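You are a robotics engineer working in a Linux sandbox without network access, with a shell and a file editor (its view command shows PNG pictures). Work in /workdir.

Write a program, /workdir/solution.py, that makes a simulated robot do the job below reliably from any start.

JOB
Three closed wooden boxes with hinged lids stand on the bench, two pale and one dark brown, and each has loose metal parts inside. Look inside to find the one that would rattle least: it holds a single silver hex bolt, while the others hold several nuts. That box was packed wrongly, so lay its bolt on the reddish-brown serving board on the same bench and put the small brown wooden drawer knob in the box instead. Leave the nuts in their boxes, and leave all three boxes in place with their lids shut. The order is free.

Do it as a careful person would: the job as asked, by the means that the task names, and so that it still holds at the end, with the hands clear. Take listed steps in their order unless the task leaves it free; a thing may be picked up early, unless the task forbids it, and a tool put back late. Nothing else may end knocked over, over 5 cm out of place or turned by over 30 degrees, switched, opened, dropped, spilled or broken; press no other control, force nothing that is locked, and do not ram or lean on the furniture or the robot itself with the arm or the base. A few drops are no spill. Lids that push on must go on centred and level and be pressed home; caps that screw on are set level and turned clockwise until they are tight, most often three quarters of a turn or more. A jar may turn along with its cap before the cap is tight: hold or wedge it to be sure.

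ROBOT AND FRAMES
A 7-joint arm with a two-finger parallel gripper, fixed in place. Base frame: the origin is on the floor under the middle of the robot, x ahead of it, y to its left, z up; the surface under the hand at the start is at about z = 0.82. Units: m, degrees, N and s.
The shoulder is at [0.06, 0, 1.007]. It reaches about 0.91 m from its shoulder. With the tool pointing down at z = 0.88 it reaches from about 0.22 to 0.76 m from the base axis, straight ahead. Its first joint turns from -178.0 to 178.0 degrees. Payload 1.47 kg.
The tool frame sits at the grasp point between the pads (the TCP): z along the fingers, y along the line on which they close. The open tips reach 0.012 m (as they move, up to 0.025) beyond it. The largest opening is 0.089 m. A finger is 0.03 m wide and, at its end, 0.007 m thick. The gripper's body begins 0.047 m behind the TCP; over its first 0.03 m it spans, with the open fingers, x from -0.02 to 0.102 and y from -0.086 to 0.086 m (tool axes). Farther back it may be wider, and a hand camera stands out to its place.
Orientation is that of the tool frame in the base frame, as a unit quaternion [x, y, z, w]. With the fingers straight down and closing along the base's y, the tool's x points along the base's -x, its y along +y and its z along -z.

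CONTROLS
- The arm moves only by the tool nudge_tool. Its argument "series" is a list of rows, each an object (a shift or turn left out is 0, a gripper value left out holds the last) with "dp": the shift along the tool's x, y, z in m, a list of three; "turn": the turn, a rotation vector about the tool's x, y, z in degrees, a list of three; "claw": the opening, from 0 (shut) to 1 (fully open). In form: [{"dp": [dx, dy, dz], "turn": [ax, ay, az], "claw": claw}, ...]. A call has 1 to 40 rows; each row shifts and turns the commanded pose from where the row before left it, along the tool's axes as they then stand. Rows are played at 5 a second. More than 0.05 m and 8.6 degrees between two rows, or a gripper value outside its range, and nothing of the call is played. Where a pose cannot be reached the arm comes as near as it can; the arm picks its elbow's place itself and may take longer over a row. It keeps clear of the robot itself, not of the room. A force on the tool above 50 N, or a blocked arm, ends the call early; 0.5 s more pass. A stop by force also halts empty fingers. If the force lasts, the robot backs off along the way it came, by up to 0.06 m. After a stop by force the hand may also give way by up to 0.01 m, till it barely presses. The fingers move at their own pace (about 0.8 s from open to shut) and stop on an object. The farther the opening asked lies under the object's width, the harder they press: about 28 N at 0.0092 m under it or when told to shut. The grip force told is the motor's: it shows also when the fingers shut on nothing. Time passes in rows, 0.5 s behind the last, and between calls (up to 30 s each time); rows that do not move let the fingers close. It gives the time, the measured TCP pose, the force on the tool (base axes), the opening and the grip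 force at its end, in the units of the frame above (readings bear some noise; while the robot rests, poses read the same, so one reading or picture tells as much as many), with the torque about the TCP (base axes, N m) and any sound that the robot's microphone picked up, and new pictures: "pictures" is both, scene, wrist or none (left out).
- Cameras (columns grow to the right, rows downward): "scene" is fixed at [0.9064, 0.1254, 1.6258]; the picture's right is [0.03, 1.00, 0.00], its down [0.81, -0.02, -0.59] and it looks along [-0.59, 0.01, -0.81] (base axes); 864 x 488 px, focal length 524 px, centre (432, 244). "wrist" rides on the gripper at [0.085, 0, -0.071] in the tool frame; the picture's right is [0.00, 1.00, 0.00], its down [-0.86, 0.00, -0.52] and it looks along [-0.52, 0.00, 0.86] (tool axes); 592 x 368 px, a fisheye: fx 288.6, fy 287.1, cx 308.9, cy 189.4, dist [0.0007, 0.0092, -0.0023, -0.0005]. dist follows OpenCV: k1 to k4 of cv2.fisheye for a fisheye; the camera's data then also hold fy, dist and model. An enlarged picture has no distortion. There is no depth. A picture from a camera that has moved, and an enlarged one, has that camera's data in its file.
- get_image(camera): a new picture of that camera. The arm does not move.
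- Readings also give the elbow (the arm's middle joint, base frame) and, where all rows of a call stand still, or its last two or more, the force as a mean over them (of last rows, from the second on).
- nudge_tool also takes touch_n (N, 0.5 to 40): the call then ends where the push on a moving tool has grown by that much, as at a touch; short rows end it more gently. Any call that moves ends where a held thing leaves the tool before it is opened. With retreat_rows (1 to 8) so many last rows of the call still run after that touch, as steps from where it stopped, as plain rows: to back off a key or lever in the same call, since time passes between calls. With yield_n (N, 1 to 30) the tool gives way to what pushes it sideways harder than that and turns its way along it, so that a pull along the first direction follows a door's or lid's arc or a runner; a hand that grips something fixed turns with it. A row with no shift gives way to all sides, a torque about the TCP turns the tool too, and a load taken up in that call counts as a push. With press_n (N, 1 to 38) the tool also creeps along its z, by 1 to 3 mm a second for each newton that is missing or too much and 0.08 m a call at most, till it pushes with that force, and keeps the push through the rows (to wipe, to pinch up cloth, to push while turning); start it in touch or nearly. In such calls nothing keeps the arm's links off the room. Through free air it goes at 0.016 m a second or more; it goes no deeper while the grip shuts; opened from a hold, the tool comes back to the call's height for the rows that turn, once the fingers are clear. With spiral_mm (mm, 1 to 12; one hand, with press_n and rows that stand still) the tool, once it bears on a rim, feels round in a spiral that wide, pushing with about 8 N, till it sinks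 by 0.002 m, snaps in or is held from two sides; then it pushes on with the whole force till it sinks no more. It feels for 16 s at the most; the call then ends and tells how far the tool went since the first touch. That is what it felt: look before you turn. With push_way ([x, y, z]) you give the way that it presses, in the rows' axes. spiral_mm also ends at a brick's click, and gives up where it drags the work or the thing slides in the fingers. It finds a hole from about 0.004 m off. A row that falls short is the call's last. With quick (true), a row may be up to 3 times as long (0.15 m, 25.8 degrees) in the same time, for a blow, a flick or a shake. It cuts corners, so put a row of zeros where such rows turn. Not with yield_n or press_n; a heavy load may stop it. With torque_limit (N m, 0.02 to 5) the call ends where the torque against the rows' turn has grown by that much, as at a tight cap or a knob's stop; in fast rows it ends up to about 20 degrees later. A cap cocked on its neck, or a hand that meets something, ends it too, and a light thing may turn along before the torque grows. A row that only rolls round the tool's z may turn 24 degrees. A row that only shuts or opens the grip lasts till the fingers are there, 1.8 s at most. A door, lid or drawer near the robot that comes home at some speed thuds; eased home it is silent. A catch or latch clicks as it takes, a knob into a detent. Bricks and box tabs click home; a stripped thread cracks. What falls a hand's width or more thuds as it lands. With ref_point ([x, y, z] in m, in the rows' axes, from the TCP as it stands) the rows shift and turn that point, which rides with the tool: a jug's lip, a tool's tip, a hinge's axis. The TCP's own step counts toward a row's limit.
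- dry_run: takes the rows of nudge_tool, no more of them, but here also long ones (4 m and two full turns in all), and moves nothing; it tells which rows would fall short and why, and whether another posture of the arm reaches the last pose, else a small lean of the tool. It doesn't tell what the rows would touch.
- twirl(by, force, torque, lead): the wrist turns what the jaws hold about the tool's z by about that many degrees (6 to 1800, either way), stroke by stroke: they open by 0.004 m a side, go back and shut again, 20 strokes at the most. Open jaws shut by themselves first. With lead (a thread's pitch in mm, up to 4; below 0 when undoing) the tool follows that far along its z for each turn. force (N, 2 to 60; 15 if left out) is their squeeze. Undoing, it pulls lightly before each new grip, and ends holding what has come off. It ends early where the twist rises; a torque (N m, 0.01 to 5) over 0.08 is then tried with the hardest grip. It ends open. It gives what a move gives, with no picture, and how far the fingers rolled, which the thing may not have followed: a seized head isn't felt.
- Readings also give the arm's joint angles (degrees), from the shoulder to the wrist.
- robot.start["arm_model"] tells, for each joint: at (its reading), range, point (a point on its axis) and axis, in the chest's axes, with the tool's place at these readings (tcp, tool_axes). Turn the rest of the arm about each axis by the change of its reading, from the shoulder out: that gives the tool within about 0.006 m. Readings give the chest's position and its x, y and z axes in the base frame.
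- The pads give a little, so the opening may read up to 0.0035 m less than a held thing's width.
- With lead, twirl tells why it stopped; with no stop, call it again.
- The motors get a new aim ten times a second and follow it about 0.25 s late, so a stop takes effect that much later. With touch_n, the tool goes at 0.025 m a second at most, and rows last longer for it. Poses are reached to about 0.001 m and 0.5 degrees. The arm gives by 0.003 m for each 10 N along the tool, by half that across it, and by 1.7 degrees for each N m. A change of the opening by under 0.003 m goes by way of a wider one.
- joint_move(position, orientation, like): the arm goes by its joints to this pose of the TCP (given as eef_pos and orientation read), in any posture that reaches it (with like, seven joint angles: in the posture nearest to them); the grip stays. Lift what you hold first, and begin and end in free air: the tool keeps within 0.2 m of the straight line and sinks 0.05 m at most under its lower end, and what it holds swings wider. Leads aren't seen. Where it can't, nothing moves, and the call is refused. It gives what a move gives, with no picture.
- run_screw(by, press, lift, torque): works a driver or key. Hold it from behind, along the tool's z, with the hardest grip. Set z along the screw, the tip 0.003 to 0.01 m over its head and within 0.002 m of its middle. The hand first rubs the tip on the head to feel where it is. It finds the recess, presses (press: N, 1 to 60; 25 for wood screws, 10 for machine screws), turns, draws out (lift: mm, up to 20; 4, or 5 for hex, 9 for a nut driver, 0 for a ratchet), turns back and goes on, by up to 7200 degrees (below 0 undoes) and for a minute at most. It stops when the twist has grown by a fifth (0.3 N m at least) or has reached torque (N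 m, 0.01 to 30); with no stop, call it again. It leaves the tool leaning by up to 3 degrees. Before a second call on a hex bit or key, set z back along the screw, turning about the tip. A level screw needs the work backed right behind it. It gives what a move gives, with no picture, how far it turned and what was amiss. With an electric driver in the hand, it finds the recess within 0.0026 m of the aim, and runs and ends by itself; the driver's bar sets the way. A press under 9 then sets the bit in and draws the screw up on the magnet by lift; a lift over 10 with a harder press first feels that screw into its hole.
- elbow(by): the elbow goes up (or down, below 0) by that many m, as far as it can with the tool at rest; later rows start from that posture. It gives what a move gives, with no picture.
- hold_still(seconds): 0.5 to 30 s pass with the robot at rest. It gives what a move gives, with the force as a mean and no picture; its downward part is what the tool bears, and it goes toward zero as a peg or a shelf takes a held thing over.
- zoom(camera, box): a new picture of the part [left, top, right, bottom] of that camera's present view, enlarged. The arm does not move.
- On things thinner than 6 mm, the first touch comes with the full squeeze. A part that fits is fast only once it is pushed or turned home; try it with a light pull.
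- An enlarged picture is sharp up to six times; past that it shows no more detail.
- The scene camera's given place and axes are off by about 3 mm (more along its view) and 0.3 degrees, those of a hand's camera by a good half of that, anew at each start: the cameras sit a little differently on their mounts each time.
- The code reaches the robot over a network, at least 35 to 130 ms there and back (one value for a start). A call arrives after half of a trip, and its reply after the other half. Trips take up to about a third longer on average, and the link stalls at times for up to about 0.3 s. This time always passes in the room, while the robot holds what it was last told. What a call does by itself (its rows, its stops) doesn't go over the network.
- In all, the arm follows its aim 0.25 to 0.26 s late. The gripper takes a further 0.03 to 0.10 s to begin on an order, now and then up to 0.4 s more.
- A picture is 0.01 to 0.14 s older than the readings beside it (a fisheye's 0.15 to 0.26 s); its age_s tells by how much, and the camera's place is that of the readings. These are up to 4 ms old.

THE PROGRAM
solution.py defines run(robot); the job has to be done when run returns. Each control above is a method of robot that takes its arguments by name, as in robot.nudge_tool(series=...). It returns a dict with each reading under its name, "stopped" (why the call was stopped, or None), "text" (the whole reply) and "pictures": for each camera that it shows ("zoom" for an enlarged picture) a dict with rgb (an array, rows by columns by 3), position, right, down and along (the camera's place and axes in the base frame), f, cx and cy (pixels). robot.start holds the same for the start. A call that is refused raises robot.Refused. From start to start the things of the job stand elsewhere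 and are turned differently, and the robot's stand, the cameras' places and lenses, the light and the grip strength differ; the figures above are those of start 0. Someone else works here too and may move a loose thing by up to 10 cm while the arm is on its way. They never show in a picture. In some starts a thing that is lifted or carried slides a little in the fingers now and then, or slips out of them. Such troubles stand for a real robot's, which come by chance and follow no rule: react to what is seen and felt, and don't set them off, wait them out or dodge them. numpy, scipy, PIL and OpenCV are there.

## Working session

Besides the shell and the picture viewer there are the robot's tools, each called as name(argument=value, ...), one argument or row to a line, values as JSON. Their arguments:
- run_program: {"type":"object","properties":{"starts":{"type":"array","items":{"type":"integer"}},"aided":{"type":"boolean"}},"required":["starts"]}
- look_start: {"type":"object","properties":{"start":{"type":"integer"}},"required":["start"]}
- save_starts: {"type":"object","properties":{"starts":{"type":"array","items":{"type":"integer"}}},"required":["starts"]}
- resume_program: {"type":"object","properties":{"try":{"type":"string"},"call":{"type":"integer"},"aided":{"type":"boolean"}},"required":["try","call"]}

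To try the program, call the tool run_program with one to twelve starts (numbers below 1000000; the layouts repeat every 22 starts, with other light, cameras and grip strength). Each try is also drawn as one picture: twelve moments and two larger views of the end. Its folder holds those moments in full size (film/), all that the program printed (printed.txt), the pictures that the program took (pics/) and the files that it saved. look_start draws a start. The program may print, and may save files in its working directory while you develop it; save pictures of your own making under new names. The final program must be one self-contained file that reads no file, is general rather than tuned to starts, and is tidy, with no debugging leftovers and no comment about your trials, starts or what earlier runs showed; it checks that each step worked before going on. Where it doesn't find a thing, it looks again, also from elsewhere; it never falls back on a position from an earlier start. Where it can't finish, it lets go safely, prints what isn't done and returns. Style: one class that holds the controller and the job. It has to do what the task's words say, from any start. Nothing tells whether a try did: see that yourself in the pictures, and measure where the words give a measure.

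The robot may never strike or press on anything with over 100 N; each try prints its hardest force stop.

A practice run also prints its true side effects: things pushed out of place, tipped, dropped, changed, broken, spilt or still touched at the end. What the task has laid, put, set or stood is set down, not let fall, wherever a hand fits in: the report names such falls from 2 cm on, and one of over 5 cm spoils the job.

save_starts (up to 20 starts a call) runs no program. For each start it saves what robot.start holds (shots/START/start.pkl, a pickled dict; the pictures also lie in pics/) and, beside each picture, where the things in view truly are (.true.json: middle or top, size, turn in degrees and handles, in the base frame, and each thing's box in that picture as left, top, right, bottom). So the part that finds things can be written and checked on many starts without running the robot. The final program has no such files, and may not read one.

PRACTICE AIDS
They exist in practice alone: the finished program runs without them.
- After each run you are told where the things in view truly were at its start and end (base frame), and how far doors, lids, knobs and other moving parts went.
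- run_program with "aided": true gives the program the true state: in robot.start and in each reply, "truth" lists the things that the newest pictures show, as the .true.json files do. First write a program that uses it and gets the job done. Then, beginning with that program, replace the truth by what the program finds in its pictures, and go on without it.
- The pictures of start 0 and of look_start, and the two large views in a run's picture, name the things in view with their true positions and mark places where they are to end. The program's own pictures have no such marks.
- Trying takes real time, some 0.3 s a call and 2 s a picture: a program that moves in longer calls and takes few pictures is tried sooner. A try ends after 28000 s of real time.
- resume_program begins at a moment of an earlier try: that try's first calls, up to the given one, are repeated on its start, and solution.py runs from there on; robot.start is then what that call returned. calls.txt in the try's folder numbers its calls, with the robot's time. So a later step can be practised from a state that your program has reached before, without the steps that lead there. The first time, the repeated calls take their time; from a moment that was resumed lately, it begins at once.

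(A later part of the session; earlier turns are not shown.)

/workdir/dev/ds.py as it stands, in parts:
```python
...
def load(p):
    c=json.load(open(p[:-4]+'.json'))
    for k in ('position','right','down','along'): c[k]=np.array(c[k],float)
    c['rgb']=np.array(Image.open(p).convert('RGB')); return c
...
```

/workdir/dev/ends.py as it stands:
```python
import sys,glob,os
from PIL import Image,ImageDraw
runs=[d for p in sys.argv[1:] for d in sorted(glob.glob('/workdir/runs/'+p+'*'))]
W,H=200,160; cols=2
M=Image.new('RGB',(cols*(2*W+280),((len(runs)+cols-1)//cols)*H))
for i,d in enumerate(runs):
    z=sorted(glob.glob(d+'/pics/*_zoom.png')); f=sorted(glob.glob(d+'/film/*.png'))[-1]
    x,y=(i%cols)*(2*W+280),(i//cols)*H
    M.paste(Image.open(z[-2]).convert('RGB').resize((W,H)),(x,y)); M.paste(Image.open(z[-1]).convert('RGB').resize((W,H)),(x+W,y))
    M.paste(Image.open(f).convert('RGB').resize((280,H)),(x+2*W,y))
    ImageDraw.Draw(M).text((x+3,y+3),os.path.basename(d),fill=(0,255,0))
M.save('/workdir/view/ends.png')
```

View /workdir/view/ends.png

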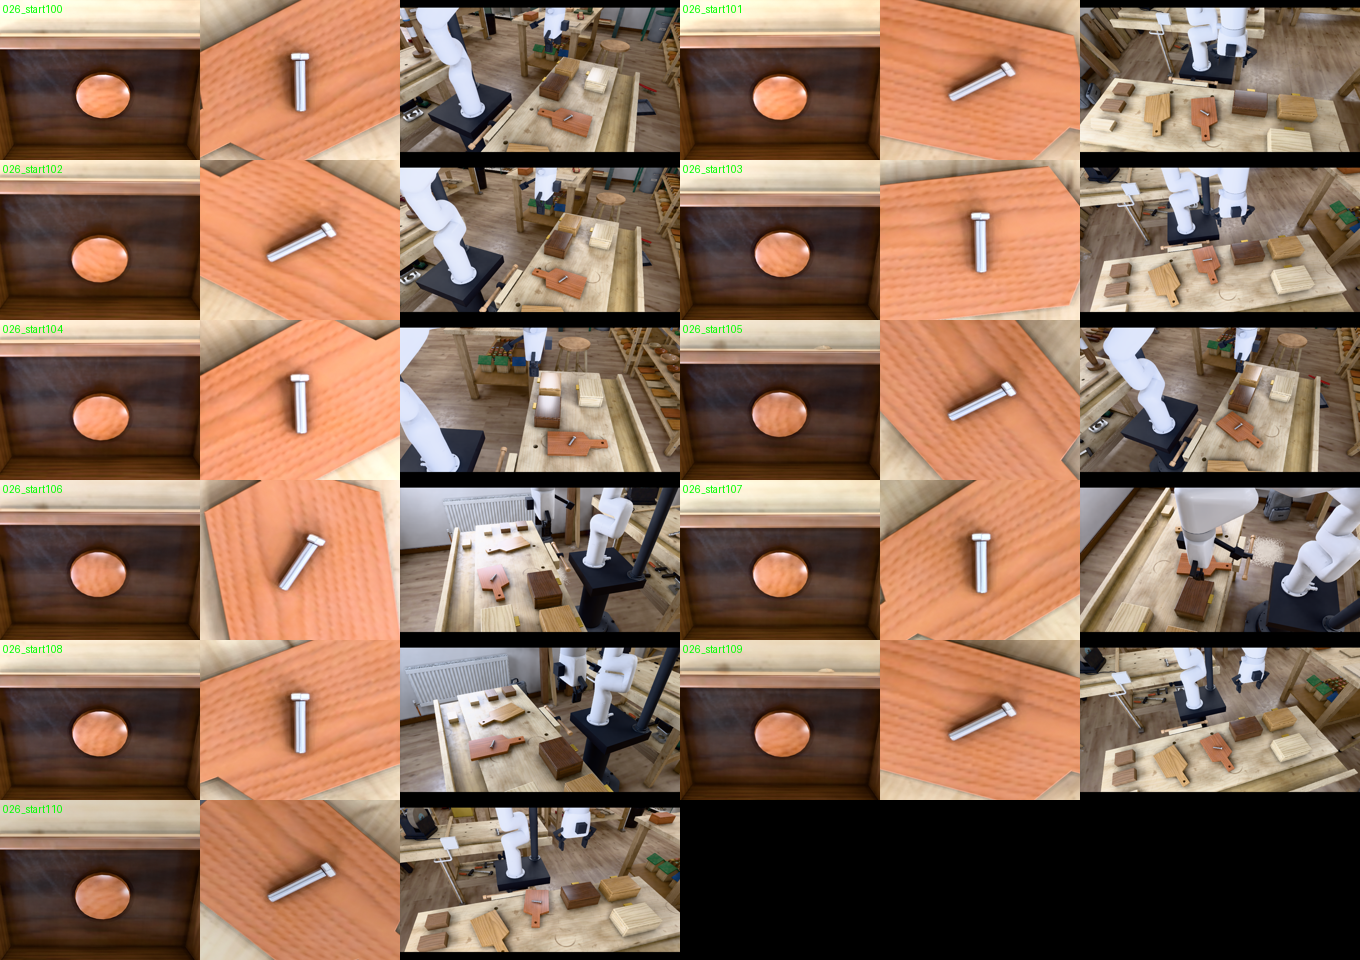

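run_program(
  starts=[111,112,113,114,115,116,117,118,119,120,121],
)

```text
start 111: the program ran to its end; ended at 157 s after 91 calls; force stops 0; side effects: none; picture: runs/027_start111/film.png
truly, at the start (base frame, m): hinged box lid middle [0.469, 0.32, 0.886], turned to -0.0 degrees (shut 0.0, open 100.0); serving board middle [0.584, 0.089, 0.828], turned -105.0 degrees; drawer knob middle [0.596, 0.276, 0.837], turned -116.0 degrees
truly, at the end (base frame, m): hinged box lid middle [0.466, 0.323, 0.886], turned to -0.0 degrees (shut 0.0, open 100.0); hex bolt middle [0.562, 0.096, 0.841], turned -118.0 degrees; serving board middle [0.584, 0.089, 0.828], turned -105.0 degrees; hinged box middle [0.467, 0.323, 0.85], turned -90.0 degrees; hinged box lid middle [0.469, 0.54, 0.886], turned to -0.0 degrees (shut 0.0, open 100.0); third bench vice jaw middle [0.346, -0.01, 0.788], slid to 0.006 (shut 0.0, open 0.06); hinged box middle [0.47, 0.54, 0.85], turned -90.0 degrees; third bench vice handle middle [0.298, -0.01, 0.78], turned to 540.0 degrees (shut 0.0, open 5400.0); hinged box lid middle [0.669, 0.49, 0.886], turned to -0.0 degrees (shut 0.0, open 100.0)
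truly, parts that move: hinged box lid turns from 0 (shut) to 100 (open) degrees: -0 at the start, -0 to 98.4 on the way, -0 at the end; hinged box lid turns from 0 (shut) to 100 (open) degrees: -0 at the start, -0 to -0 on the way, -0 at the end; hinged box lid turns from 0 (shut) to 100 (open) degrees: -0 at the start, -0 to -0 on the way, -0 at the end; hinged box lid turns from 0 (shut) to 100 (open) degrees: -0 at the start, -0 to -0 on the way, -0 at the end; third bench vice jaw slides from 0 (shut) to 60 (open) mm: 6 at the start, 6 to 6 on the way, 6 at the end; third bench vice handle turns from 0 (shut) to 5400 (open) degrees: 540 at the start, 540 to 540 on the way, 540 at the end; hinged box lid turns from 0 (shut) to 100 (open) degrees: 98.1 at the start, 98.1 to 98.1 on the way, 98.1 at the end; hinged box lid turns from 0 (shut) to 100 (open) degrees: 98.3 at the start, 98.3 to 98.4 on the way, 98.4 at the end
The job is done.

start 112: the program ran to its end; ended at 166 s after 114 calls; force stops 0; side effects: none; picture: runs/027_start112/film.png
truly, at the start (base frame, m): hinged box lid middle [0.418, 0.27, 0.886], turned to -0.0 degrees (shut 0.0, open 100.0); serving board middle [0.489, 0.084, 0.828], turned -72.0 degrees; drawer knob middle [0.68, 0.05, 0.837], turned -28.0 degrees; hinged box middle [0.42, 0.27, 0.85], turned -90.0 degrees; third bench vice jaw middle [0.296, -0.06, 0.788], slid to 0.006 (shut 0.0, open 0.06); third bench vice handle middle [0.248, -0.06, 0.78], turned to 540.0 degrees (shut 0.0, open 5400.0)
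truly, at the end (base frame, m): hinged box lid middle [0.419, 0.269, 0.886], turned to -0.0 degrees (shut 0.0, open 100.0); hex bolt middle [0.464, 0.077, 0.841], turned -119.0 degrees; serving board middle [0.489, 0.084, 0.828], turned -72.0 degrees; hinged box middle [0.421, 0.269, 0.85], turned -90.0 degrees; hinged box lid middle [0.418, 0.49, 0.886], turned to -0.0 degrees (shut 0.0, open 100.0); hinged box lid middle [0.618, 0.44, 0.886], turned to -0.0 degrees (shut 0.0, open 100.0); hinged box middle [0.42, 0.49, 0.85], turned -90.0 degrees; hinged box middle [0.62, 0.44, 0.85], turned -90.0 degrees
truly, parts that move: hinged box lid turns from 0 (shut) to 100 (open) degrees: -0 at the start, -0 to 97.5 on the way, 97.5 at the end; third bench vice jaw slides from 0 (shut) to 60 (open) mm: 6 at the start, 6 to 6 on the way, 6 at the end; third bench vice handle turns from 0 (shut) to 5400 (open) degrees: 540 at the start, 540 to 540 on the way, 540 at the end; hinged box lid turns from 0 (shut) to 100 (open) degrees: -0 at the start, -0 to -0 on the way, -0 at the end; hinged box lid turns from 0 (shut) to 100 (open) degrees: -0 at the start, -0 to -0 on the way, -0 at the end; hinged box lid turns from 0 (shut) to 100 (open) degrees: -0 at the start, -0 to -0 on the way, -0 at the end; hinged box lid turns from 0 (shut) to 100 (open) degrees: 97.5 at the start, 97.5 to 97.6 on the way, 97.6 at the end; hinged box lid turns from 0 (shut) to 100 (open) degrees: 97.5 at the start, -0 to 97.5 on the way, -0 at the end
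Trouble: the fingers did not get hold of the knob
The job is done.

start 113: the program ran to its end; ended at 174 s after 98 calls; force stops 0; side effects: none; picture: runs/027_start113/film.png
truly, at the start (base frame, m): hinged box lid middle [0.419, 0.27, 0.886], turned to -0.0 degrees (shut 0.0, open 100.0); serving board middle [0.574, 0.086, 0.828], turned 80.0 degrees; drawer knob middle [0.537, 0.306, 0.837], turned 13.0 degrees; hinged box middle [0.42, 0.27, 0.85], turned -90.0 degrees; hinged box lid middle [0.419, 0.49, 0.886], turned to -0.0 degrees (shut 0.0, open 100.0); hinged box middle [0.42, 0.49, 0.85], turned -90.0 degrees; hinged box lid middle [0.619, 0.44, 0.886], turned to -0.0 degrees (shut 0.0, open 100.0); hinged box middle [0.62, 0.44, 0.85], turned -90.0 degrees
truly, at the end (base frame, m): hinged box lid middle [0.419, 0.269, 0.886], turned to -0.0 degrees (shut 0.0, open 100.0); hex bolt middle [0.596, 0.083, 0.841], turned -118.0 degrees; serving board middle [0.574, 0.086, 0.828], turned 80.0 degrees; hinged box middle [0.421, 0.269, 0.85], turned -90.0 degrees; hinged box lid middle [0.419, 0.49, 0.886], turned to -0.0 degrees (shut 0.0, open 100.0); hinged box lid middle [0.619, 0.44, 0.886], turned to -0.0 degrees (shut 0.0, open 100.0); hinged box middle [0.42, 0.49, 0.85], turned -90.0 degrees; hinged box middle [0.62, 0.44, 0.85], turned -90.0 degrees
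truly, parts that move: hinged box lid turns from 0 (shut) to 100 (open) degrees: -0 at the start, -0 to -0 on the way, -0 at the end; hinged box lid turns from 0 (shut) to 100 (open) degrees: -0 at the start, -0 to -0 on the way, -0 at the end; hinged box lid turns from 0 (shut) to 100 (open) degrees: -0 at the start, -0 to -0 on the way, -0 at the end; third bench vice jaw slides from 0 (shut) to 60 (open) mm: 6 at the start, 6 to 6 on the way, 6 at the end; third bench vice handle turns from 0 (shut) to 5400 (open) degrees: 540 at the start, 540 to 540 on the way, 540 at the end; hinged box lid turns from 0 (shut) to 100 (open) degrees: 97.8 at the start, 97.8 to 97.9 on the way, 97.8 at the end; hinged box lid turns from 0 (shut) to 100 (open) degrees: -0 at the start, -0 to -0 on the way, -0 at the end
The job is done.

start 114: the program ran to its end; ended at 196 s after 117 calls; force stops 0; side effects: none; picture: runs/027_start114/film.png
truly, at the start (base frame, m): hinged box lid middle [0.519, 0.27, 0.886], turned to -0.0 degrees (shut 0.0, open 100.0); serving board middle [0.619, 0.056, 0.828], turned 94.0 degrees; drawer knob middle [0.791, 0.281, 0.837], turned 140.0 degrees; third bench vice jaw middle [0.396, -0.06, 0.788], slid to 0.006 (shut 0.0, open 0.06); third bench vice handle middle [0.348, -0.06, 0.78], turned to 540.0 degrees (shut 0.0, open 5400.0)
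truly, at the end (base frame, m): hinged box lid middle [0.518, 0.269, 0.886], turned to -0.0 degrees (shut 0.0, open 100.0); hex bolt middle [0.64, 0.06, 0.841], turned -119.0 degrees; serving board middle [0.619, 0.056, 0.828], turned 94.0 degrees; hinged box middle [0.52, 0.269, 0.85], turned -91.0 degrees; hinged box lid middle [0.519, 0.49, 0.886], turned to -0.0 degrees (shut 0.0, open 100.0); hinged box middle [0.52, 0.49, 0.85], turned -90.0 degrees; hinged box lid middle [0.719, 0.44, 0.886], turned to -0.0 degrees (shut 0.0, open 100.0)
truly, parts that move: hinged box lid turns from 0 (shut) to 100 (open) degrees: -0 at the start, -0 to 97.7 on the way, -0 at the end; third bench vice jaw slides from 0 (shut) to 60 (open) mm: 6 at the start, 6 to 6 on the way, 6 at the end; third bench vice handle turns from 0 (shut) to 5400 (open) degrees: 540 at the start, 540 to 540 on the way, 540 at the end; hinged box lid turns from 0 (shut) to 100 (open) degrees: -0 at the start, -0 to -0 on the way, -0 at the end; hinged box lid turns from 0 (shut) to 100 (open) degrees: -0 at the start, -0 to -0 on the way, -0 at the end; hinged box lid turns from 0 (shut) to 100 (open) degrees: -0 at the start, -0 to -0 on the way, -0 at the end; hinged box lid turns from 0 (shut) to 100 (open) degrees: 97.4 at the start, 97.4 to 97.9 on the way, 97.9 at the end; hinged box lid turns from 0 (shut) to 100 (open) degrees: -0 at the start, -0 to -0 on the way, -0 at the end
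Trouble: the knob slipped out of the fingers
The job is done.

start 115: the program ran to its end; ended at 269 s after 157 calls; force stops 0; side effects: none; picture: runs/027_start115/film.png
truly, at the start (base frame, m): hinged box lid middle [0.419, 0.27, 0.886], turned to -0.0 degrees (shut 0.0, open 100.0); serving board middle [0.547, 0.041, 0.828], turned -92.0 degrees; drawer knob middle [0.512, 0.292, 0.837], turned 166.0 degrees; hinged box middle [0.42, 0.27, 0.85], turned -90.0 degrees; third bench vice jaw middle [0.296, -0.06, 0.788], slid to 0.006 (shut 0.0, open 0.06); third bench vice handle middle [0.248, -0.06, 0.78], turned to 540.0 degrees (shut 0.0, open 5400.0); serving board middle [0.533, -0.16, 0.828], turned -71.0 degrees
truly, at the end (base frame, m): hinged box lid middle [0.419, 0.273, 0.886], turned to -0.0 degrees (shut 0.0, open 100.0); hex bolt middle [0.522, 0.04, 0.841], turned -118.0 degrees; serving board middle [0.547, 0.041, 0.828], turned -92.0 degrees; hinged box middle [0.421, 0.273, 0.85], turned -91.0 degrees; hinged box lid middle [0.419, 0.49, 0.886], turned to -0.0 degrees (shut 0.0, open 100.0); hinged box lid middle [0.619, 0.44, 0.886], turned to -0.0 degrees (shut 0.0, open 100.0); hinged box middle [0.42, 0.49, 0.85], turned -90.0 degrees; hinged box middle [0.62, 0.44, 0.85], turned -90.0 degrees
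truly, parts that move: hinged box lid turns from 0 (shut) to 100 (open) degrees: -0 at the start, -0 to 97.4 on the way, -0 at the end; third bench vice jaw slides from 0 (shut) to 60 (open) mm: 6 at the start, 6 to 6 on the way, 6 at the end; third bench vice handle turns from 0 (shut) to 5400 (open) degrees: 540 at the start, 540 to 540 on the way, 540 at the end; hinged box lid turns from 0 (shut) to 100 (open) degrees: -0 at the start, -0 to -0 on the way, 0 at the end; hinged box lid turns from 0 (shut) to 100 (open) degrees: -0 at the start, -0 to -0 on the way, -0 at the end; hinged box lid turns from 0 (shut) to 100 (open) degrees: -0 at the start, -0 to -0 on the way, -0 at the end; hinged box lid turns from 0 (shut) to 100 (open) degrees: 97.3 at the start, 97.3 to 97.4 on the way, 97.4 at the end; hinged box lid turns from 0 (shut) to 100 (open) degrees: -0 at the start, -0 to -0 on the way, -0 at the end
Trouble: the knob slipped out of the fingers
Trouble: the fingers did not get hold of the knob
The job is done.

start 116: the program ran to its end; ended at 233 s after 134 calls; force stops 0; side effects: none; picture: runs/027_start116/film.png
truly, at the start (base frame, m): hinged box lid middle [0.468, 0.22, 0.886], turned to -0.0 degrees (shut 0.0, open 100.0); serving board middle [0.595, 0.011, 0.828], turned -60.0 degrees; drawer knob middle [0.592, 0.203, 0.837], turned -67.0 degrees; hinged box middle [0.47, 0.22, 0.85], turned -90.0 degrees; hinged box lid middle [0.468, 0.44, 0.886], turned to -0.0 degrees (shut 0.0, open 100.0); hinged box middle [0.47, 0.44, 0.85], turned -90.0 degrees; hinged box lid middle [0.668, 0.39, 0.886], turned to -0.0 degrees (shut 0.0, open 100.0)
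truly, at the end (base frame, m): hinged box lid middle [0.471, 0.227, 0.886], turned to -0.0 degrees (shut 0.0, open 100.0); hex bolt middle [0.574, 0.0, 0.841], turned -119.0 degrees; serving board middle [0.595, 0.011, 0.828], turned -60.0 degrees; hinged box middle [0.473, 0.227, 0.85], turned -91.0 degrees; hinged box lid middle [0.468, 0.44, 0.886], turned to -0.0 degrees (shut 0.0, open 100.0); hinged box middle [0.47, 0.44, 0.85], turned -90.0 degrees; hinged box lid middle [0.668, 0.39, 0.886], turned to -0.0 degrees (shut 0.0, open 100.0); hinged box middle [0.67, 0.39, 0.85], turned -90.0 degrees
truly, parts that move: hinged box lid turns from 0 (shut) to 100 (open) degrees: -0 at the start, -0 to -0 on the way, -0 at the end; hinged box lid turns from 0 (shut) to 100 (open) degrees: -0 at the start, -0 to -0 on the way, -0 at the end; hinged box lid turns from 0 (shut) to 100 (open) degrees: -0 at the start, -0 to -0 on the way, -0 at the end; third bench vice jaw slides from 0 (shut) to 60 (open) mm: 6 at the start, 6 to 6 on the way, 6 at the end; third bench vice handle turns from 0 (shut) to 5400 (open) degrees: 540 at the start, 540 to 540 on the way, 540 at the end; hinged box lid turns from 0 (shut) to 100 (open) degrees: 96.4 at the start, 96.4 to 96.4 on the way, 96.4 at the end; hinged box lid turns from 0 (shut) to 100 (open) degrees: 96.2 at the start, 96.2 to 96.3 on the way, 96.3 at the end; hinged box lid turns from 0 (shut) to 100 (open) degrees: 96.2 at the start, -0 to 96.3 on the way, -0 at the end
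Trouble: the fingers did not get hold of the knob
The job is done.

start 117: the program ran to its end; ended at 138 s after 86 calls; force stops 0; side effects: none; picture: runs/027_start117/film.png
truly, at the start (base frame, m): hinged box lid middle [0.469, 0.32, 0.886], turned to -0.0 degrees (shut 0.0, open 100.0); serving board middle [0.571, 0.131, 0.828], turned -76.0 degrees; drawer knob middle [0.725, 0.317, 0.837], turned -99.0 degrees; hinged box middle [0.47, 0.32, 0.85], turned -90.0 degrees; hinged box lid middle [0.469, 0.54, 0.886], turned to -0.0 degrees (shut 0.0, open 100.0); hinged box middle [0.47, 0.54, 0.85], turned -90.0 degrees
truly, at the end (base frame, m): hinged box lid middle [0.469, 0.317, 0.886], turned to -0.0 degrees (shut 0.0, open 100.0); hex bolt middle [0.549, 0.126, 0.841], turned -118.0 degrees; serving board middle [0.571, 0.131, 0.828], turned -76.0 degrees; hinged box middle [0.47, 0.317, 0.85], turned -91.0 degrees; hinged box lid middle [0.469, 0.54, 0.886], turned to -0.0 degrees (shut 0.0, open 100.0); third bench vice jaw middle [0.346, -0.01, 0.788], slid to 0.006 (shut 0.0, open 0.06); hinged box middle [0.47, 0.54, 0.85], turned -90.0 degrees; third bench vice handle middle [0.298, -0.01, 0.78], turned to 540.0 degrees (shut 0.0, open 5400.0); hinged box lid middle [0.669, 0.49, 0.886], turned to -0.0 degrees (shut 0.0, open 100.0)
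truly, parts that move: hinged box lid turns from 0 (shut) to 100 (open) degrees: -0 at the start, -0 to -0 on the way, -0 at the end; hinged box lid turns from 0 (shut) to 100 (open) degrees: -0 at the start, -0 to -0 on the way, -0 at the end; hinged box lid turns from 0 (shut) to 100 (open) degrees: -0 at the start, -0 to -0 on the way, -0 at the end; third bench vice jaw slides from 0 (shut) to 60 (open) mm: 6 at the start, 6 to 6 on the way, 6 at the end; third bench vice handle turns from 0 (shut) to 5400 (open) degrees: 540 at the start, 540 to 540 on the way, 540 at the end; hinged box lid turns from 0 (shut) to 100 (open) degrees: 97.3 at the start, 97.3 to 97.5 on the way, 97.5 at the end; hinged box lid turns from 0 (shut) to 100 (open) degrees: 97.4 at the start, 97.4 to 97.4 on the way, 97.4 at the end; hinged box lid turns from 0 (shut) to 100 (open) degrees: -0 at the start, -0 to -0 on the way, -0 at the end
The job is done.

start 118: the program ran to its end; ended at 129 s after 85 calls; force stops 0; side effects: none; picture: runs/027_start118/film.png
truly, at the start (base frame, m): hinged box lid middle [0.469, 0.27, 0.886], turned to -0.0 degrees (shut 0.0, open 100.0); serving board middle [0.555, 0.062, 0.828], turned -91.0 degrees; drawer knob middle [0.702, 0.261, 0.837], turned -20.0 degrees; hinged box lid middle [0.469, 0.49, 0.886], turned to -0.0 degrees (shut 0.0, open 100.0); hinged box middle [0.47, 0.49, 0.85], turned -90.0 degrees
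truly, at the end (base frame, m): hinged box lid middle [0.466, 0.274, 0.886], turned to -0.0 degrees (shut 0.0, open 100.0); hex bolt middle [0.532, 0.065, 0.841], turned -118.0 degrees; serving board middle [0.555, 0.062, 0.828], turned -91.0 degrees; hinged box middle [0.468, 0.274, 0.85], turned -90.0 degrees; hinged box lid middle [0.469, 0.49, 0.886], turned to -0.0 degrees (shut 0.0, open 100.0); hinged box middle [0.47, 0.49, 0.85], turned -90.0 degrees; hinged box lid middle [0.669, 0.44, 0.886], turned to -0.0 degrees (shut 0.0, open 100.0); hinged box middle [0.67, 0.44, 0.85], turned -90.0 degrees
truly, parts that move: hinged box lid turns from 0 (shut) to 100 (open) degrees: -0 at the start, -0 to -0 on the way, -0 at the end; hinged box lid turns from 0 (shut) to 100 (open) degrees: -0 at the start, -0 to -0 on the way, -0 at the end; hinged box lid turns from 0 (shut) to 100 (open) degrees: -0 at the start, -0 to -0 on the way, -0 at the end; third bench vice jaw slides from 0 (shut) to 60 (open) mm: 6 at the start, 6 to 6 on the way, 6 at the end; third bench vice handle turns from 0 (shut) to 5400 (open) degrees: 540 at the start, 540 to 540 on the way, 540 at the end; hinged box lid turns from 0 (shut) to 100 (open) degrees: 97.5 at the start, 97.5 to 97.7 on the way, 97.7 at the end; hinged box lid turns from 0 (shut) to 100 (open) degrees: 97.6 at the start, -0 to 97.6 on the way, -0 at the end; hinged box lid turns from 0 (shut) to 100 (open) degrees: 97.6 at the start, 97.6 to 97.6 on the way, 97.6 at the end
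Trouble: the knob slipped out of the fingers
The job is done.

start 119: the program ran to its end; ended at 170 s after 89 calls; force stops 0; side effects: none; picture: runs/027_start119/film.png
truly, at the start (base frame, m): hinged box lid middle [0.519, 0.27, 0.886], turned to -0.0 degrees (shut 0.0, open 100.0); serving board middle [0.685, 0.046, 0.828], turned 90.0 degrees; drawer knob middle [0.671, 0.305, 0.837], turned -29.0 degrees
truly, at the end (base frame, m): hinged box lid middle [0.518, 0.27, 0.886], turned to -0.0 degrees (shut 0.0, open 100.0); hex bolt middle [0.705, 0.048, 0.841], turned -118.0 degrees; serving board middle [0.685, 0.046, 0.828], turned 90.0 degrees; hinged box middle [0.519, 0.27, 0.85], turned -90.0 degrees; hinged box lid middle [0.519, 0.49, 0.886], turned to -0.0 degrees (shut 0.0, open 100.0); hinged box middle [0.52, 0.49, 0.85], turned -90.0 degrees; hinged box lid middle [0.719, 0.44, 0.886], turned to -0.0 degrees (shut 0.0, open 100.0)
truly, parts that move: hinged box lid turns from 0 (shut) to 100 (open) degrees: -0 at the start, -0 to 97.7 on the way, -0 at the end; hinged box lid turns from 0 (shut) to 100 (open) degrees: -0 at the start, -0 to -0 on the way, -0 at the end; hinged box lid turns from 0 (shut) to 100 (open) degrees: -0 at the start, -0 to -0 on the way, -0 at the end; hinged box lid turns from 0 (shut) to 100 (open) degrees: -0 at the start, -0 to -0 on the way, -0 at the end; third bench vice jaw slides from 0 (shut) to 60 (open) mm: 6 at the start, 6 to 6 on the way, 6 at the end; third bench vice handle turns from 0 (shut) to 5400 (open) degrees: 540 at the start, 540 to 540 on the way, 540 at the end; hinged box lid turns from 0 (shut) to 100 (open) degrees: 97.6 at the start, 97.6 to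 97.7 on the way, 97.7 at the end; hinged box lid turns from 0 (shut) to 100 (open) degrees: 97.6 at the start, 97.6 to 97.6 on the way, 97.6 at the end
The job is done.

start 120: the program ran to its end; ended at 196 s after 114 calls; force stops 0; side effects: none; picture: runs/027_start120/film.png
truly, at the start (base frame, m): hinged box lid middle [0.469, 0.22, 0.886], turned to -0.0 degrees (shut 0.0, open 100.0); serving board middle [0.632, 0.01, 0.828], turned -105.0 degrees; drawer knob middle [0.593, 0.174, 0.837], turned -63.0 degrees; hinged box middle [0.47, 0.22, 0.85], turned -90.0 degrees; hinged box lid middle [0.469, 0.44, 0.886], turned to -0.0 degrees (shut 0.0, open 100.0); hinged box middle [0.47, 0.44, 0.85], turned -90.0 degrees
truly, at the end (base frame, m): hinged box lid middle [0.472, 0.22, 0.886], turned to -0.0 degrees (shut 0.0, open 100.0); hex bolt middle [0.604, 0.019, 0.841], turned -118.0 degrees; serving board middle [0.632, 0.01, 0.828], turned -105.0 degrees; hinged box middle [0.473, 0.22, 0.85], turned -91.0 degrees; hinged box lid middle [0.469, 0.44, 0.886], turned to -0.0 degrees (shut 0.0, open 100.0); hinged box middle [0.47, 0.44, 0.85], turned -90.0 degrees; hinged box lid middle [0.669, 0.39, 0.886], turned to -0.0 degrees (shut 0.0, open 100.0); hinged box middle [0.67, 0.39, 0.85], turned -90.0 degrees
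truly, parts that move: hinged box lid turns from 0 (shut) to 100 (open) degrees: -0 at the start, -0 to -0 on the way, -0 at the end; hinged box lid turns from 0 (shut) to 100 (open) degrees: -0 at the start, -0 to -0 on the way, -0 at the end; hinged box lid turns from 0 (shut) to 100 (open) degrees: -0 at the start, -0 to -0 on the way, -0 at the end; third bench vice jaw slides from 0 (shut) to 60 (open) mm: 6 at the start, 6 to 6 on the way, 6 at the end; third bench vice handle turns from 0 (shut) to 5400 (open) degrees: 540 at the start, 540 to 540 on the way, 540 at the end; hinged box lid turns from 0 (shut) to 100 (open) degrees: 97.3 at the start, 97.3 to 97.4 on the way, 97.4 at the end; hinged box lid turns from 0 (shut) to 100 (open) degrees: 97.3 at the start, 97.3 to 97.3 on the way, 97.3 at the end; hinged box lid turns from 0 (shut) to 100 (open) degrees: -0 at the start, -0 to -0 on the way, -0 at the end
Trouble: the knob slipped out of the fingers
The job is done.

start 121: the program ran to its end; ended at 158 s after 93 calls; force stops 0; side effects: none; picture: runs/027_start121/film.png
truly, at the start (base frame, m): hinged box lid middle [0.469, 0.27, 0.886], turned to -0.0 degrees (shut 0.0, open 100.0); serving board middle [0.66, 0.08, 0.828], turned 77.0 degrees; drawer knob middle [0.618, 0.281, 0.837], turned -60.0 degrees; hinged box lid middle [0.469, 0.49, 0.886], turned to -0.0 degrees (shut 0.0, open 100.0); hinged box middle [0.47, 0.27, 0.85], turned -90.0 degrees; hinged box middle [0.47, 0.49, 0.85], turned -90.0 degrees
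truly, at the end (base frame, m): hinged box lid middle [0.472, 0.267, 0.886], turned to -0.0 degrees (shut 0.0, open 100.0); hex bolt middle [0.685, 0.075, 0.841], turned -119.0 degrees; serving board middle [0.66, 0.08, 0.828], turned 77.0 degrees; hinged box middle [0.474, 0.267, 0.85], turned -91.0 degrees; hinged box lid middle [0.469, 0.49, 0.886], turned to -0.0 degrees (shut 0.0, open 100.0); hinged box middle [0.47, 0.49, 0.85], turned -90.0 degrees; hinged box lid middle [0.669, 0.44, 0.886], turned to -0.0 degrees (shut 0.0, open 100.0); hinged box middle [0.67, 0.44, 0.85], turned -90.0 degrees
truly, parts that move: hinged box lid turns from 0 (shut) to 100 (open) degrees: -0 at the start, -0 to -0 on the way, -0 at the end; hinged box lid turns from 0 (shut) to 100 (open) degrees: -0 at the start, -0 to -0 on the way, -0 at the end; hinged box lid turns from 0 (shut) to 100 (open) degrees: -0 at the start, -0 to -0 on the way, -0 at the end; third bench vice jaw slides from 0 (shut) to 60 (open) mm: 6 at the start, 6 to 6 on the way, 6 at the end; third bench vice handle turns from 0 (shut) to 5400 (open) degrees: 540 at the start, 540 to 540 on the way, 540 at the end; hinged box lid turns from 0 (shut) to 100 (open) degrees: 98.5 at the start, 98.5 to 98.5 on the way, 98.5 at the end; hinged box lid turns from 0 (shut) to 100 (open) degrees: 99.9 at the start, 99.9 to 100 on the way, 100 at the end; hinged box lid turns from 0 (shut) to 100 (open) degrees: -0 at the start, -0 to -0 on the way, -0 at the end
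The job is done.
```

```bash
cd /workdir && cat > dev/zooms.py <<'E'
import sys,glob,os,json
import numpy as np
from PIL import Image,ImageDraw
runs=['/workdir/runs/'+p for p in sys.argv[1:]]
W,H=150,125
rows=[sorted(glob.glob(d+'/pics/*_zoom.png'))[3:-2] for d in runs]
M=Image.new('RGB',(W*max(map(len,rows)),H*len(rows)))
for i,(d,r) in enumerate(zip(runs,rows)):
    for j,p in enumerate(r):
        M.paste(Image.open(p).convert('RGB').resize((W,H)),(j*W,i*H))
        c=json.load(open(p[:-4]+'.json')); im=Image.open(p)
        ray=np.array(c['along'])+np.array(c['right'])*(im.width/2-c['cx'])/c['f']+np.array(c['down'])*(im.height/2-c['cy'])/c['f']
        q=np.array(c['position'])+ray*(0.82-c['position'][2])/ray[2]
        ImageDraw.Draw(M).text((j*W+2,i*H+2),f"{d[-3:]}:{os.path.basename(p)[:3]} {q[0]:.3f},{q[1]:.3f}",fill=(0,0,255))
M.save('/workdir/view/zooms.png')
E
python dev/zooms.py 026_start100 026_start103 026_start105 026_start108
```

```text
(no output)
```

View /workdir/view/zooms.png

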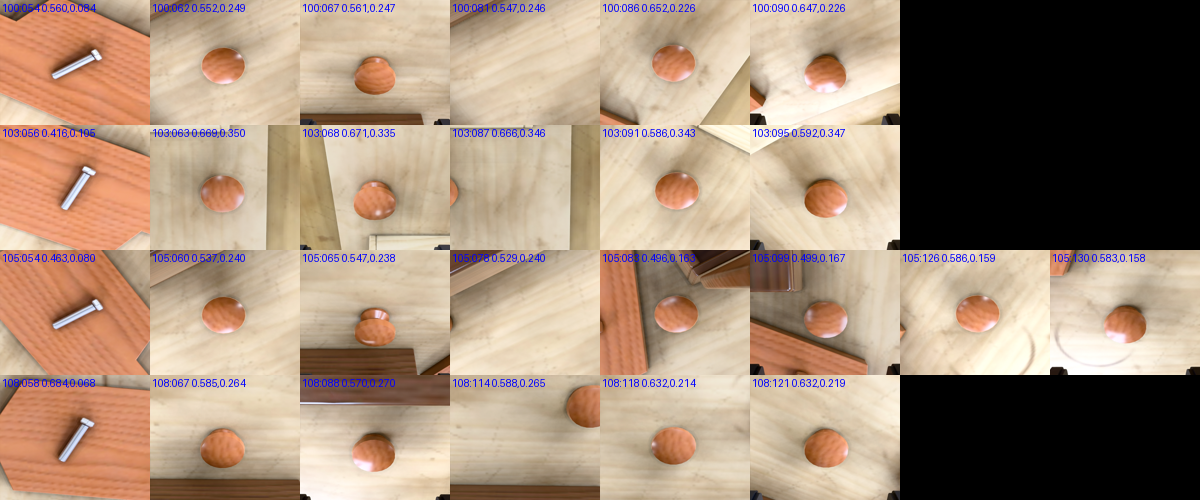

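```bash
cd /workdir && python dev/ends.py 027; python dev/zooms.py 027_start112 027_start114 027_start115 027_start116 027_start118 027_start120
```

```text
(no output)
```

View /workdir/view/ends.png

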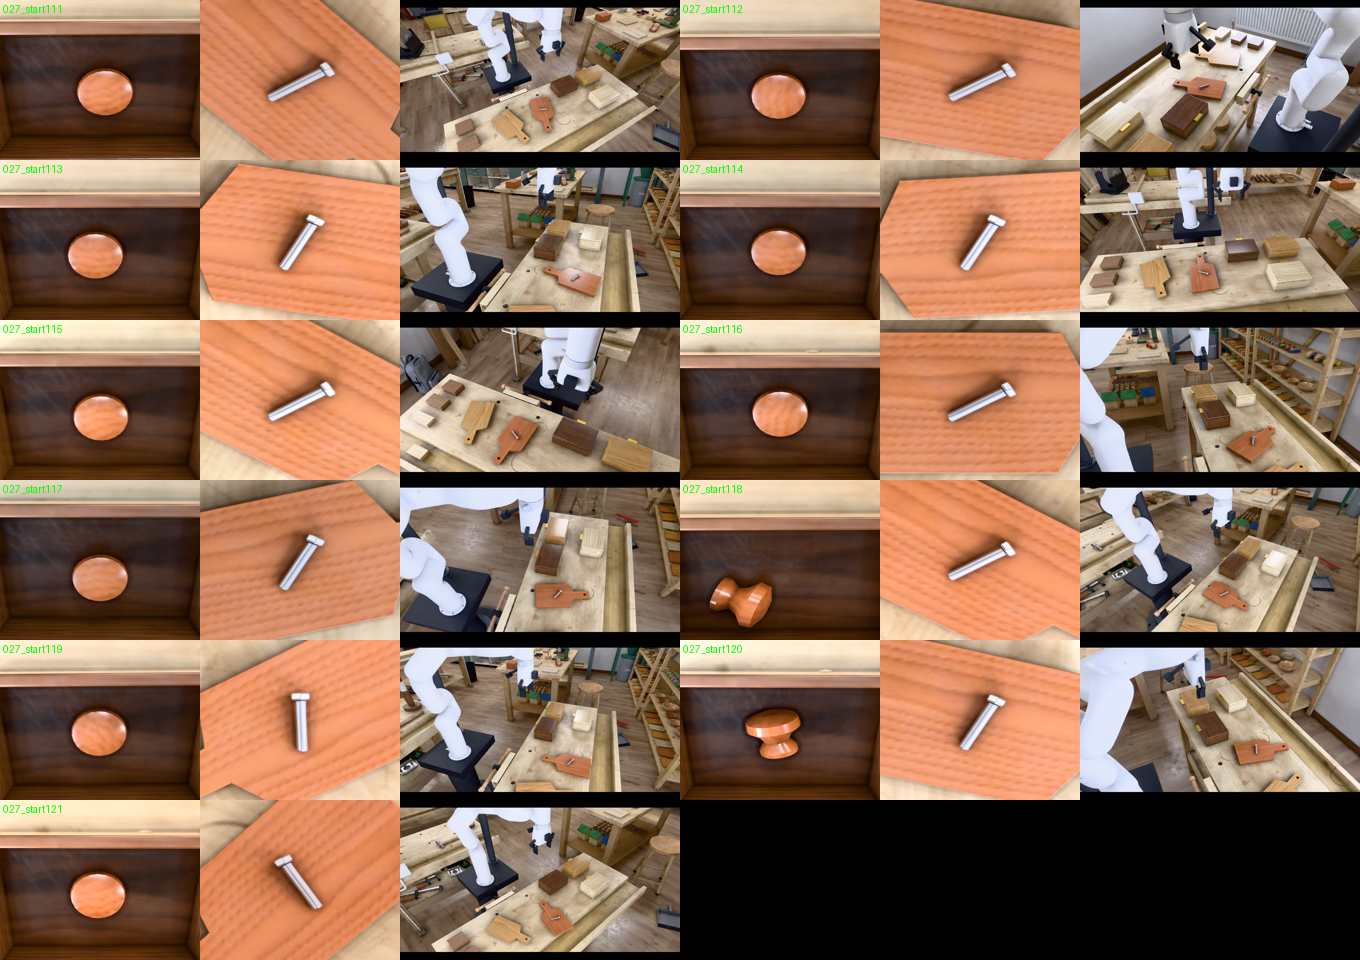

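View /workdir/view/zooms.png

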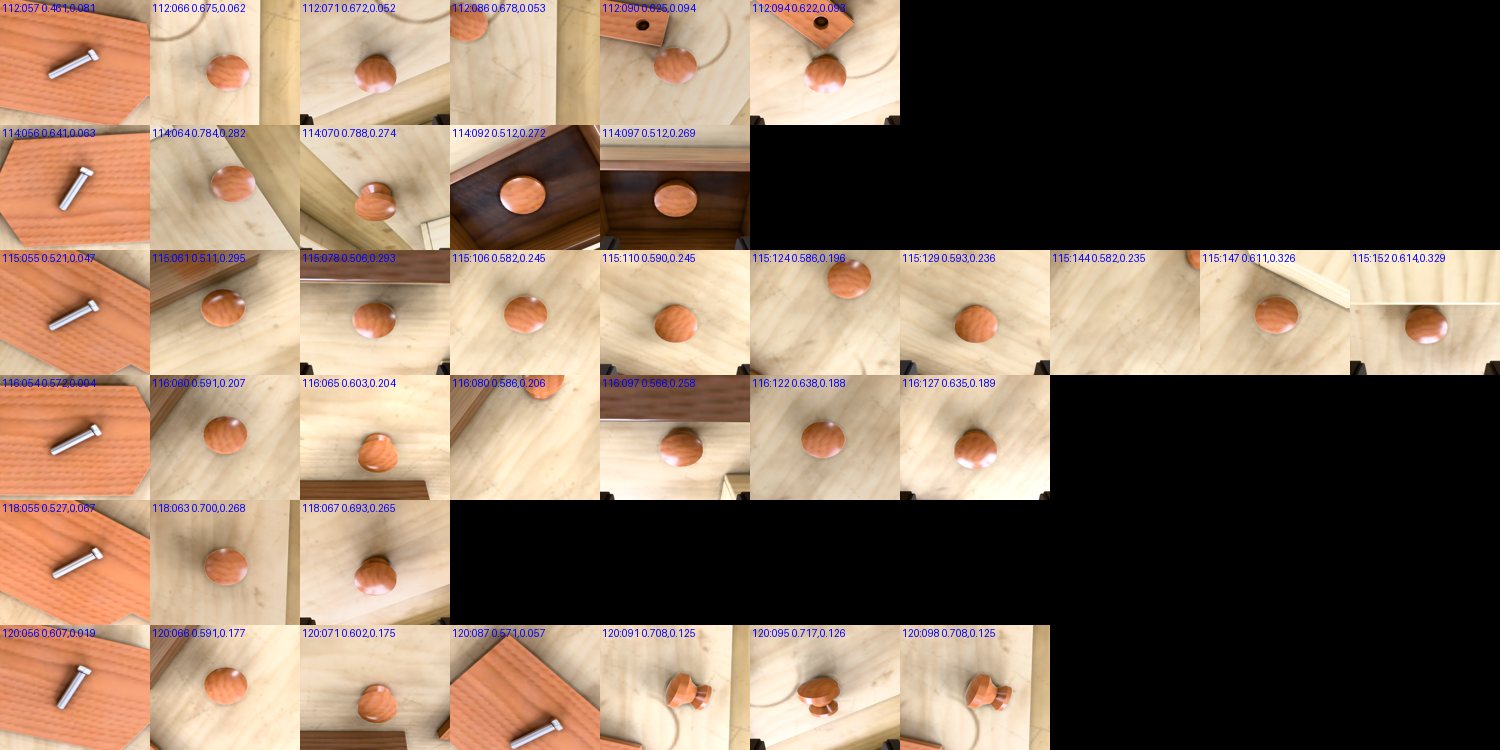

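View /workdir/runs/027_start112/film.png

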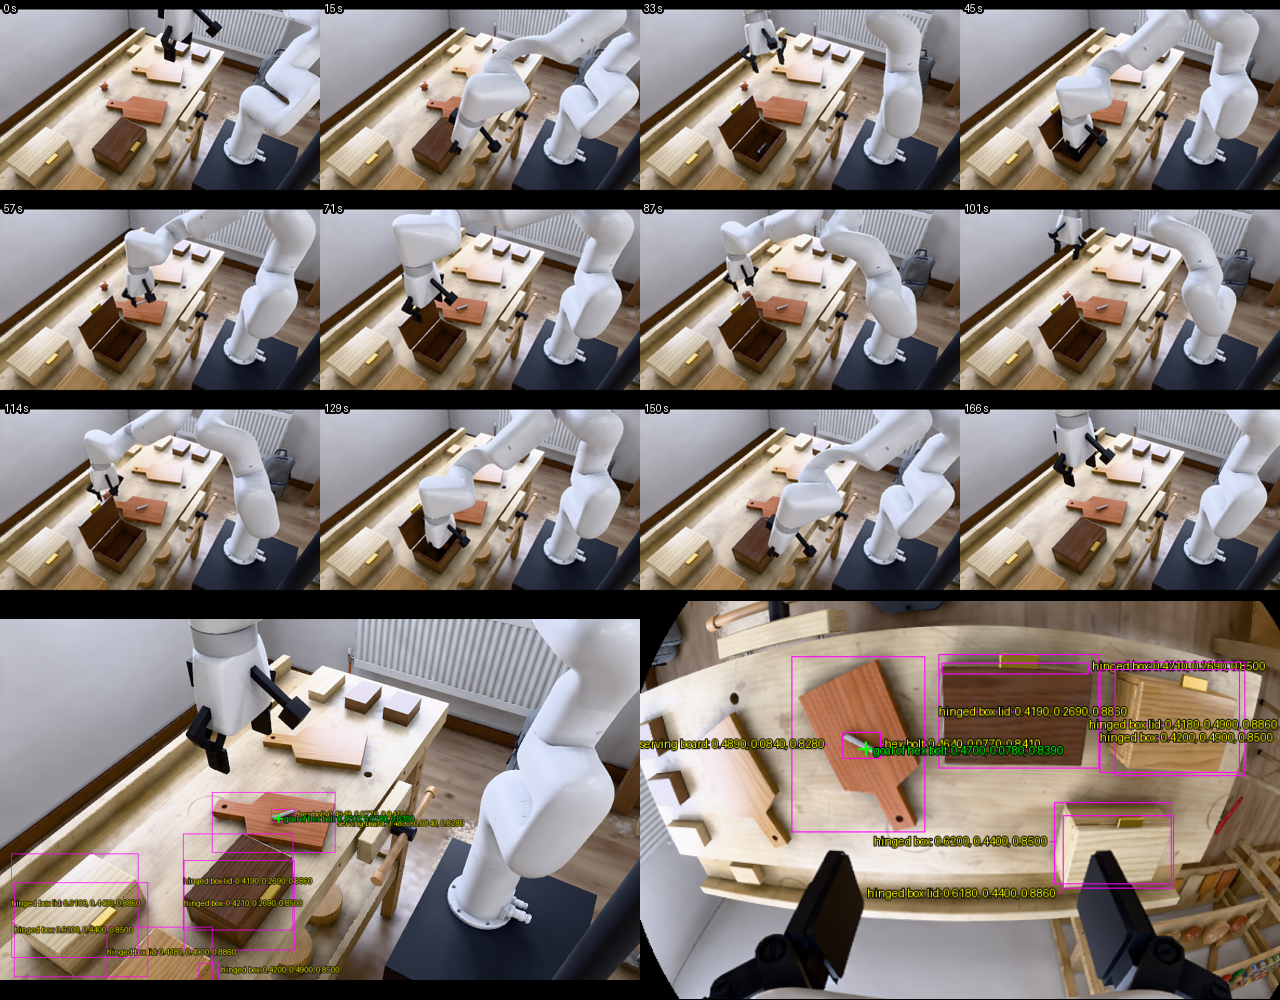

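```bash
cd /workdir; cmp solution.py runs/027_start121/solution.py
```

```text
(no output)
```

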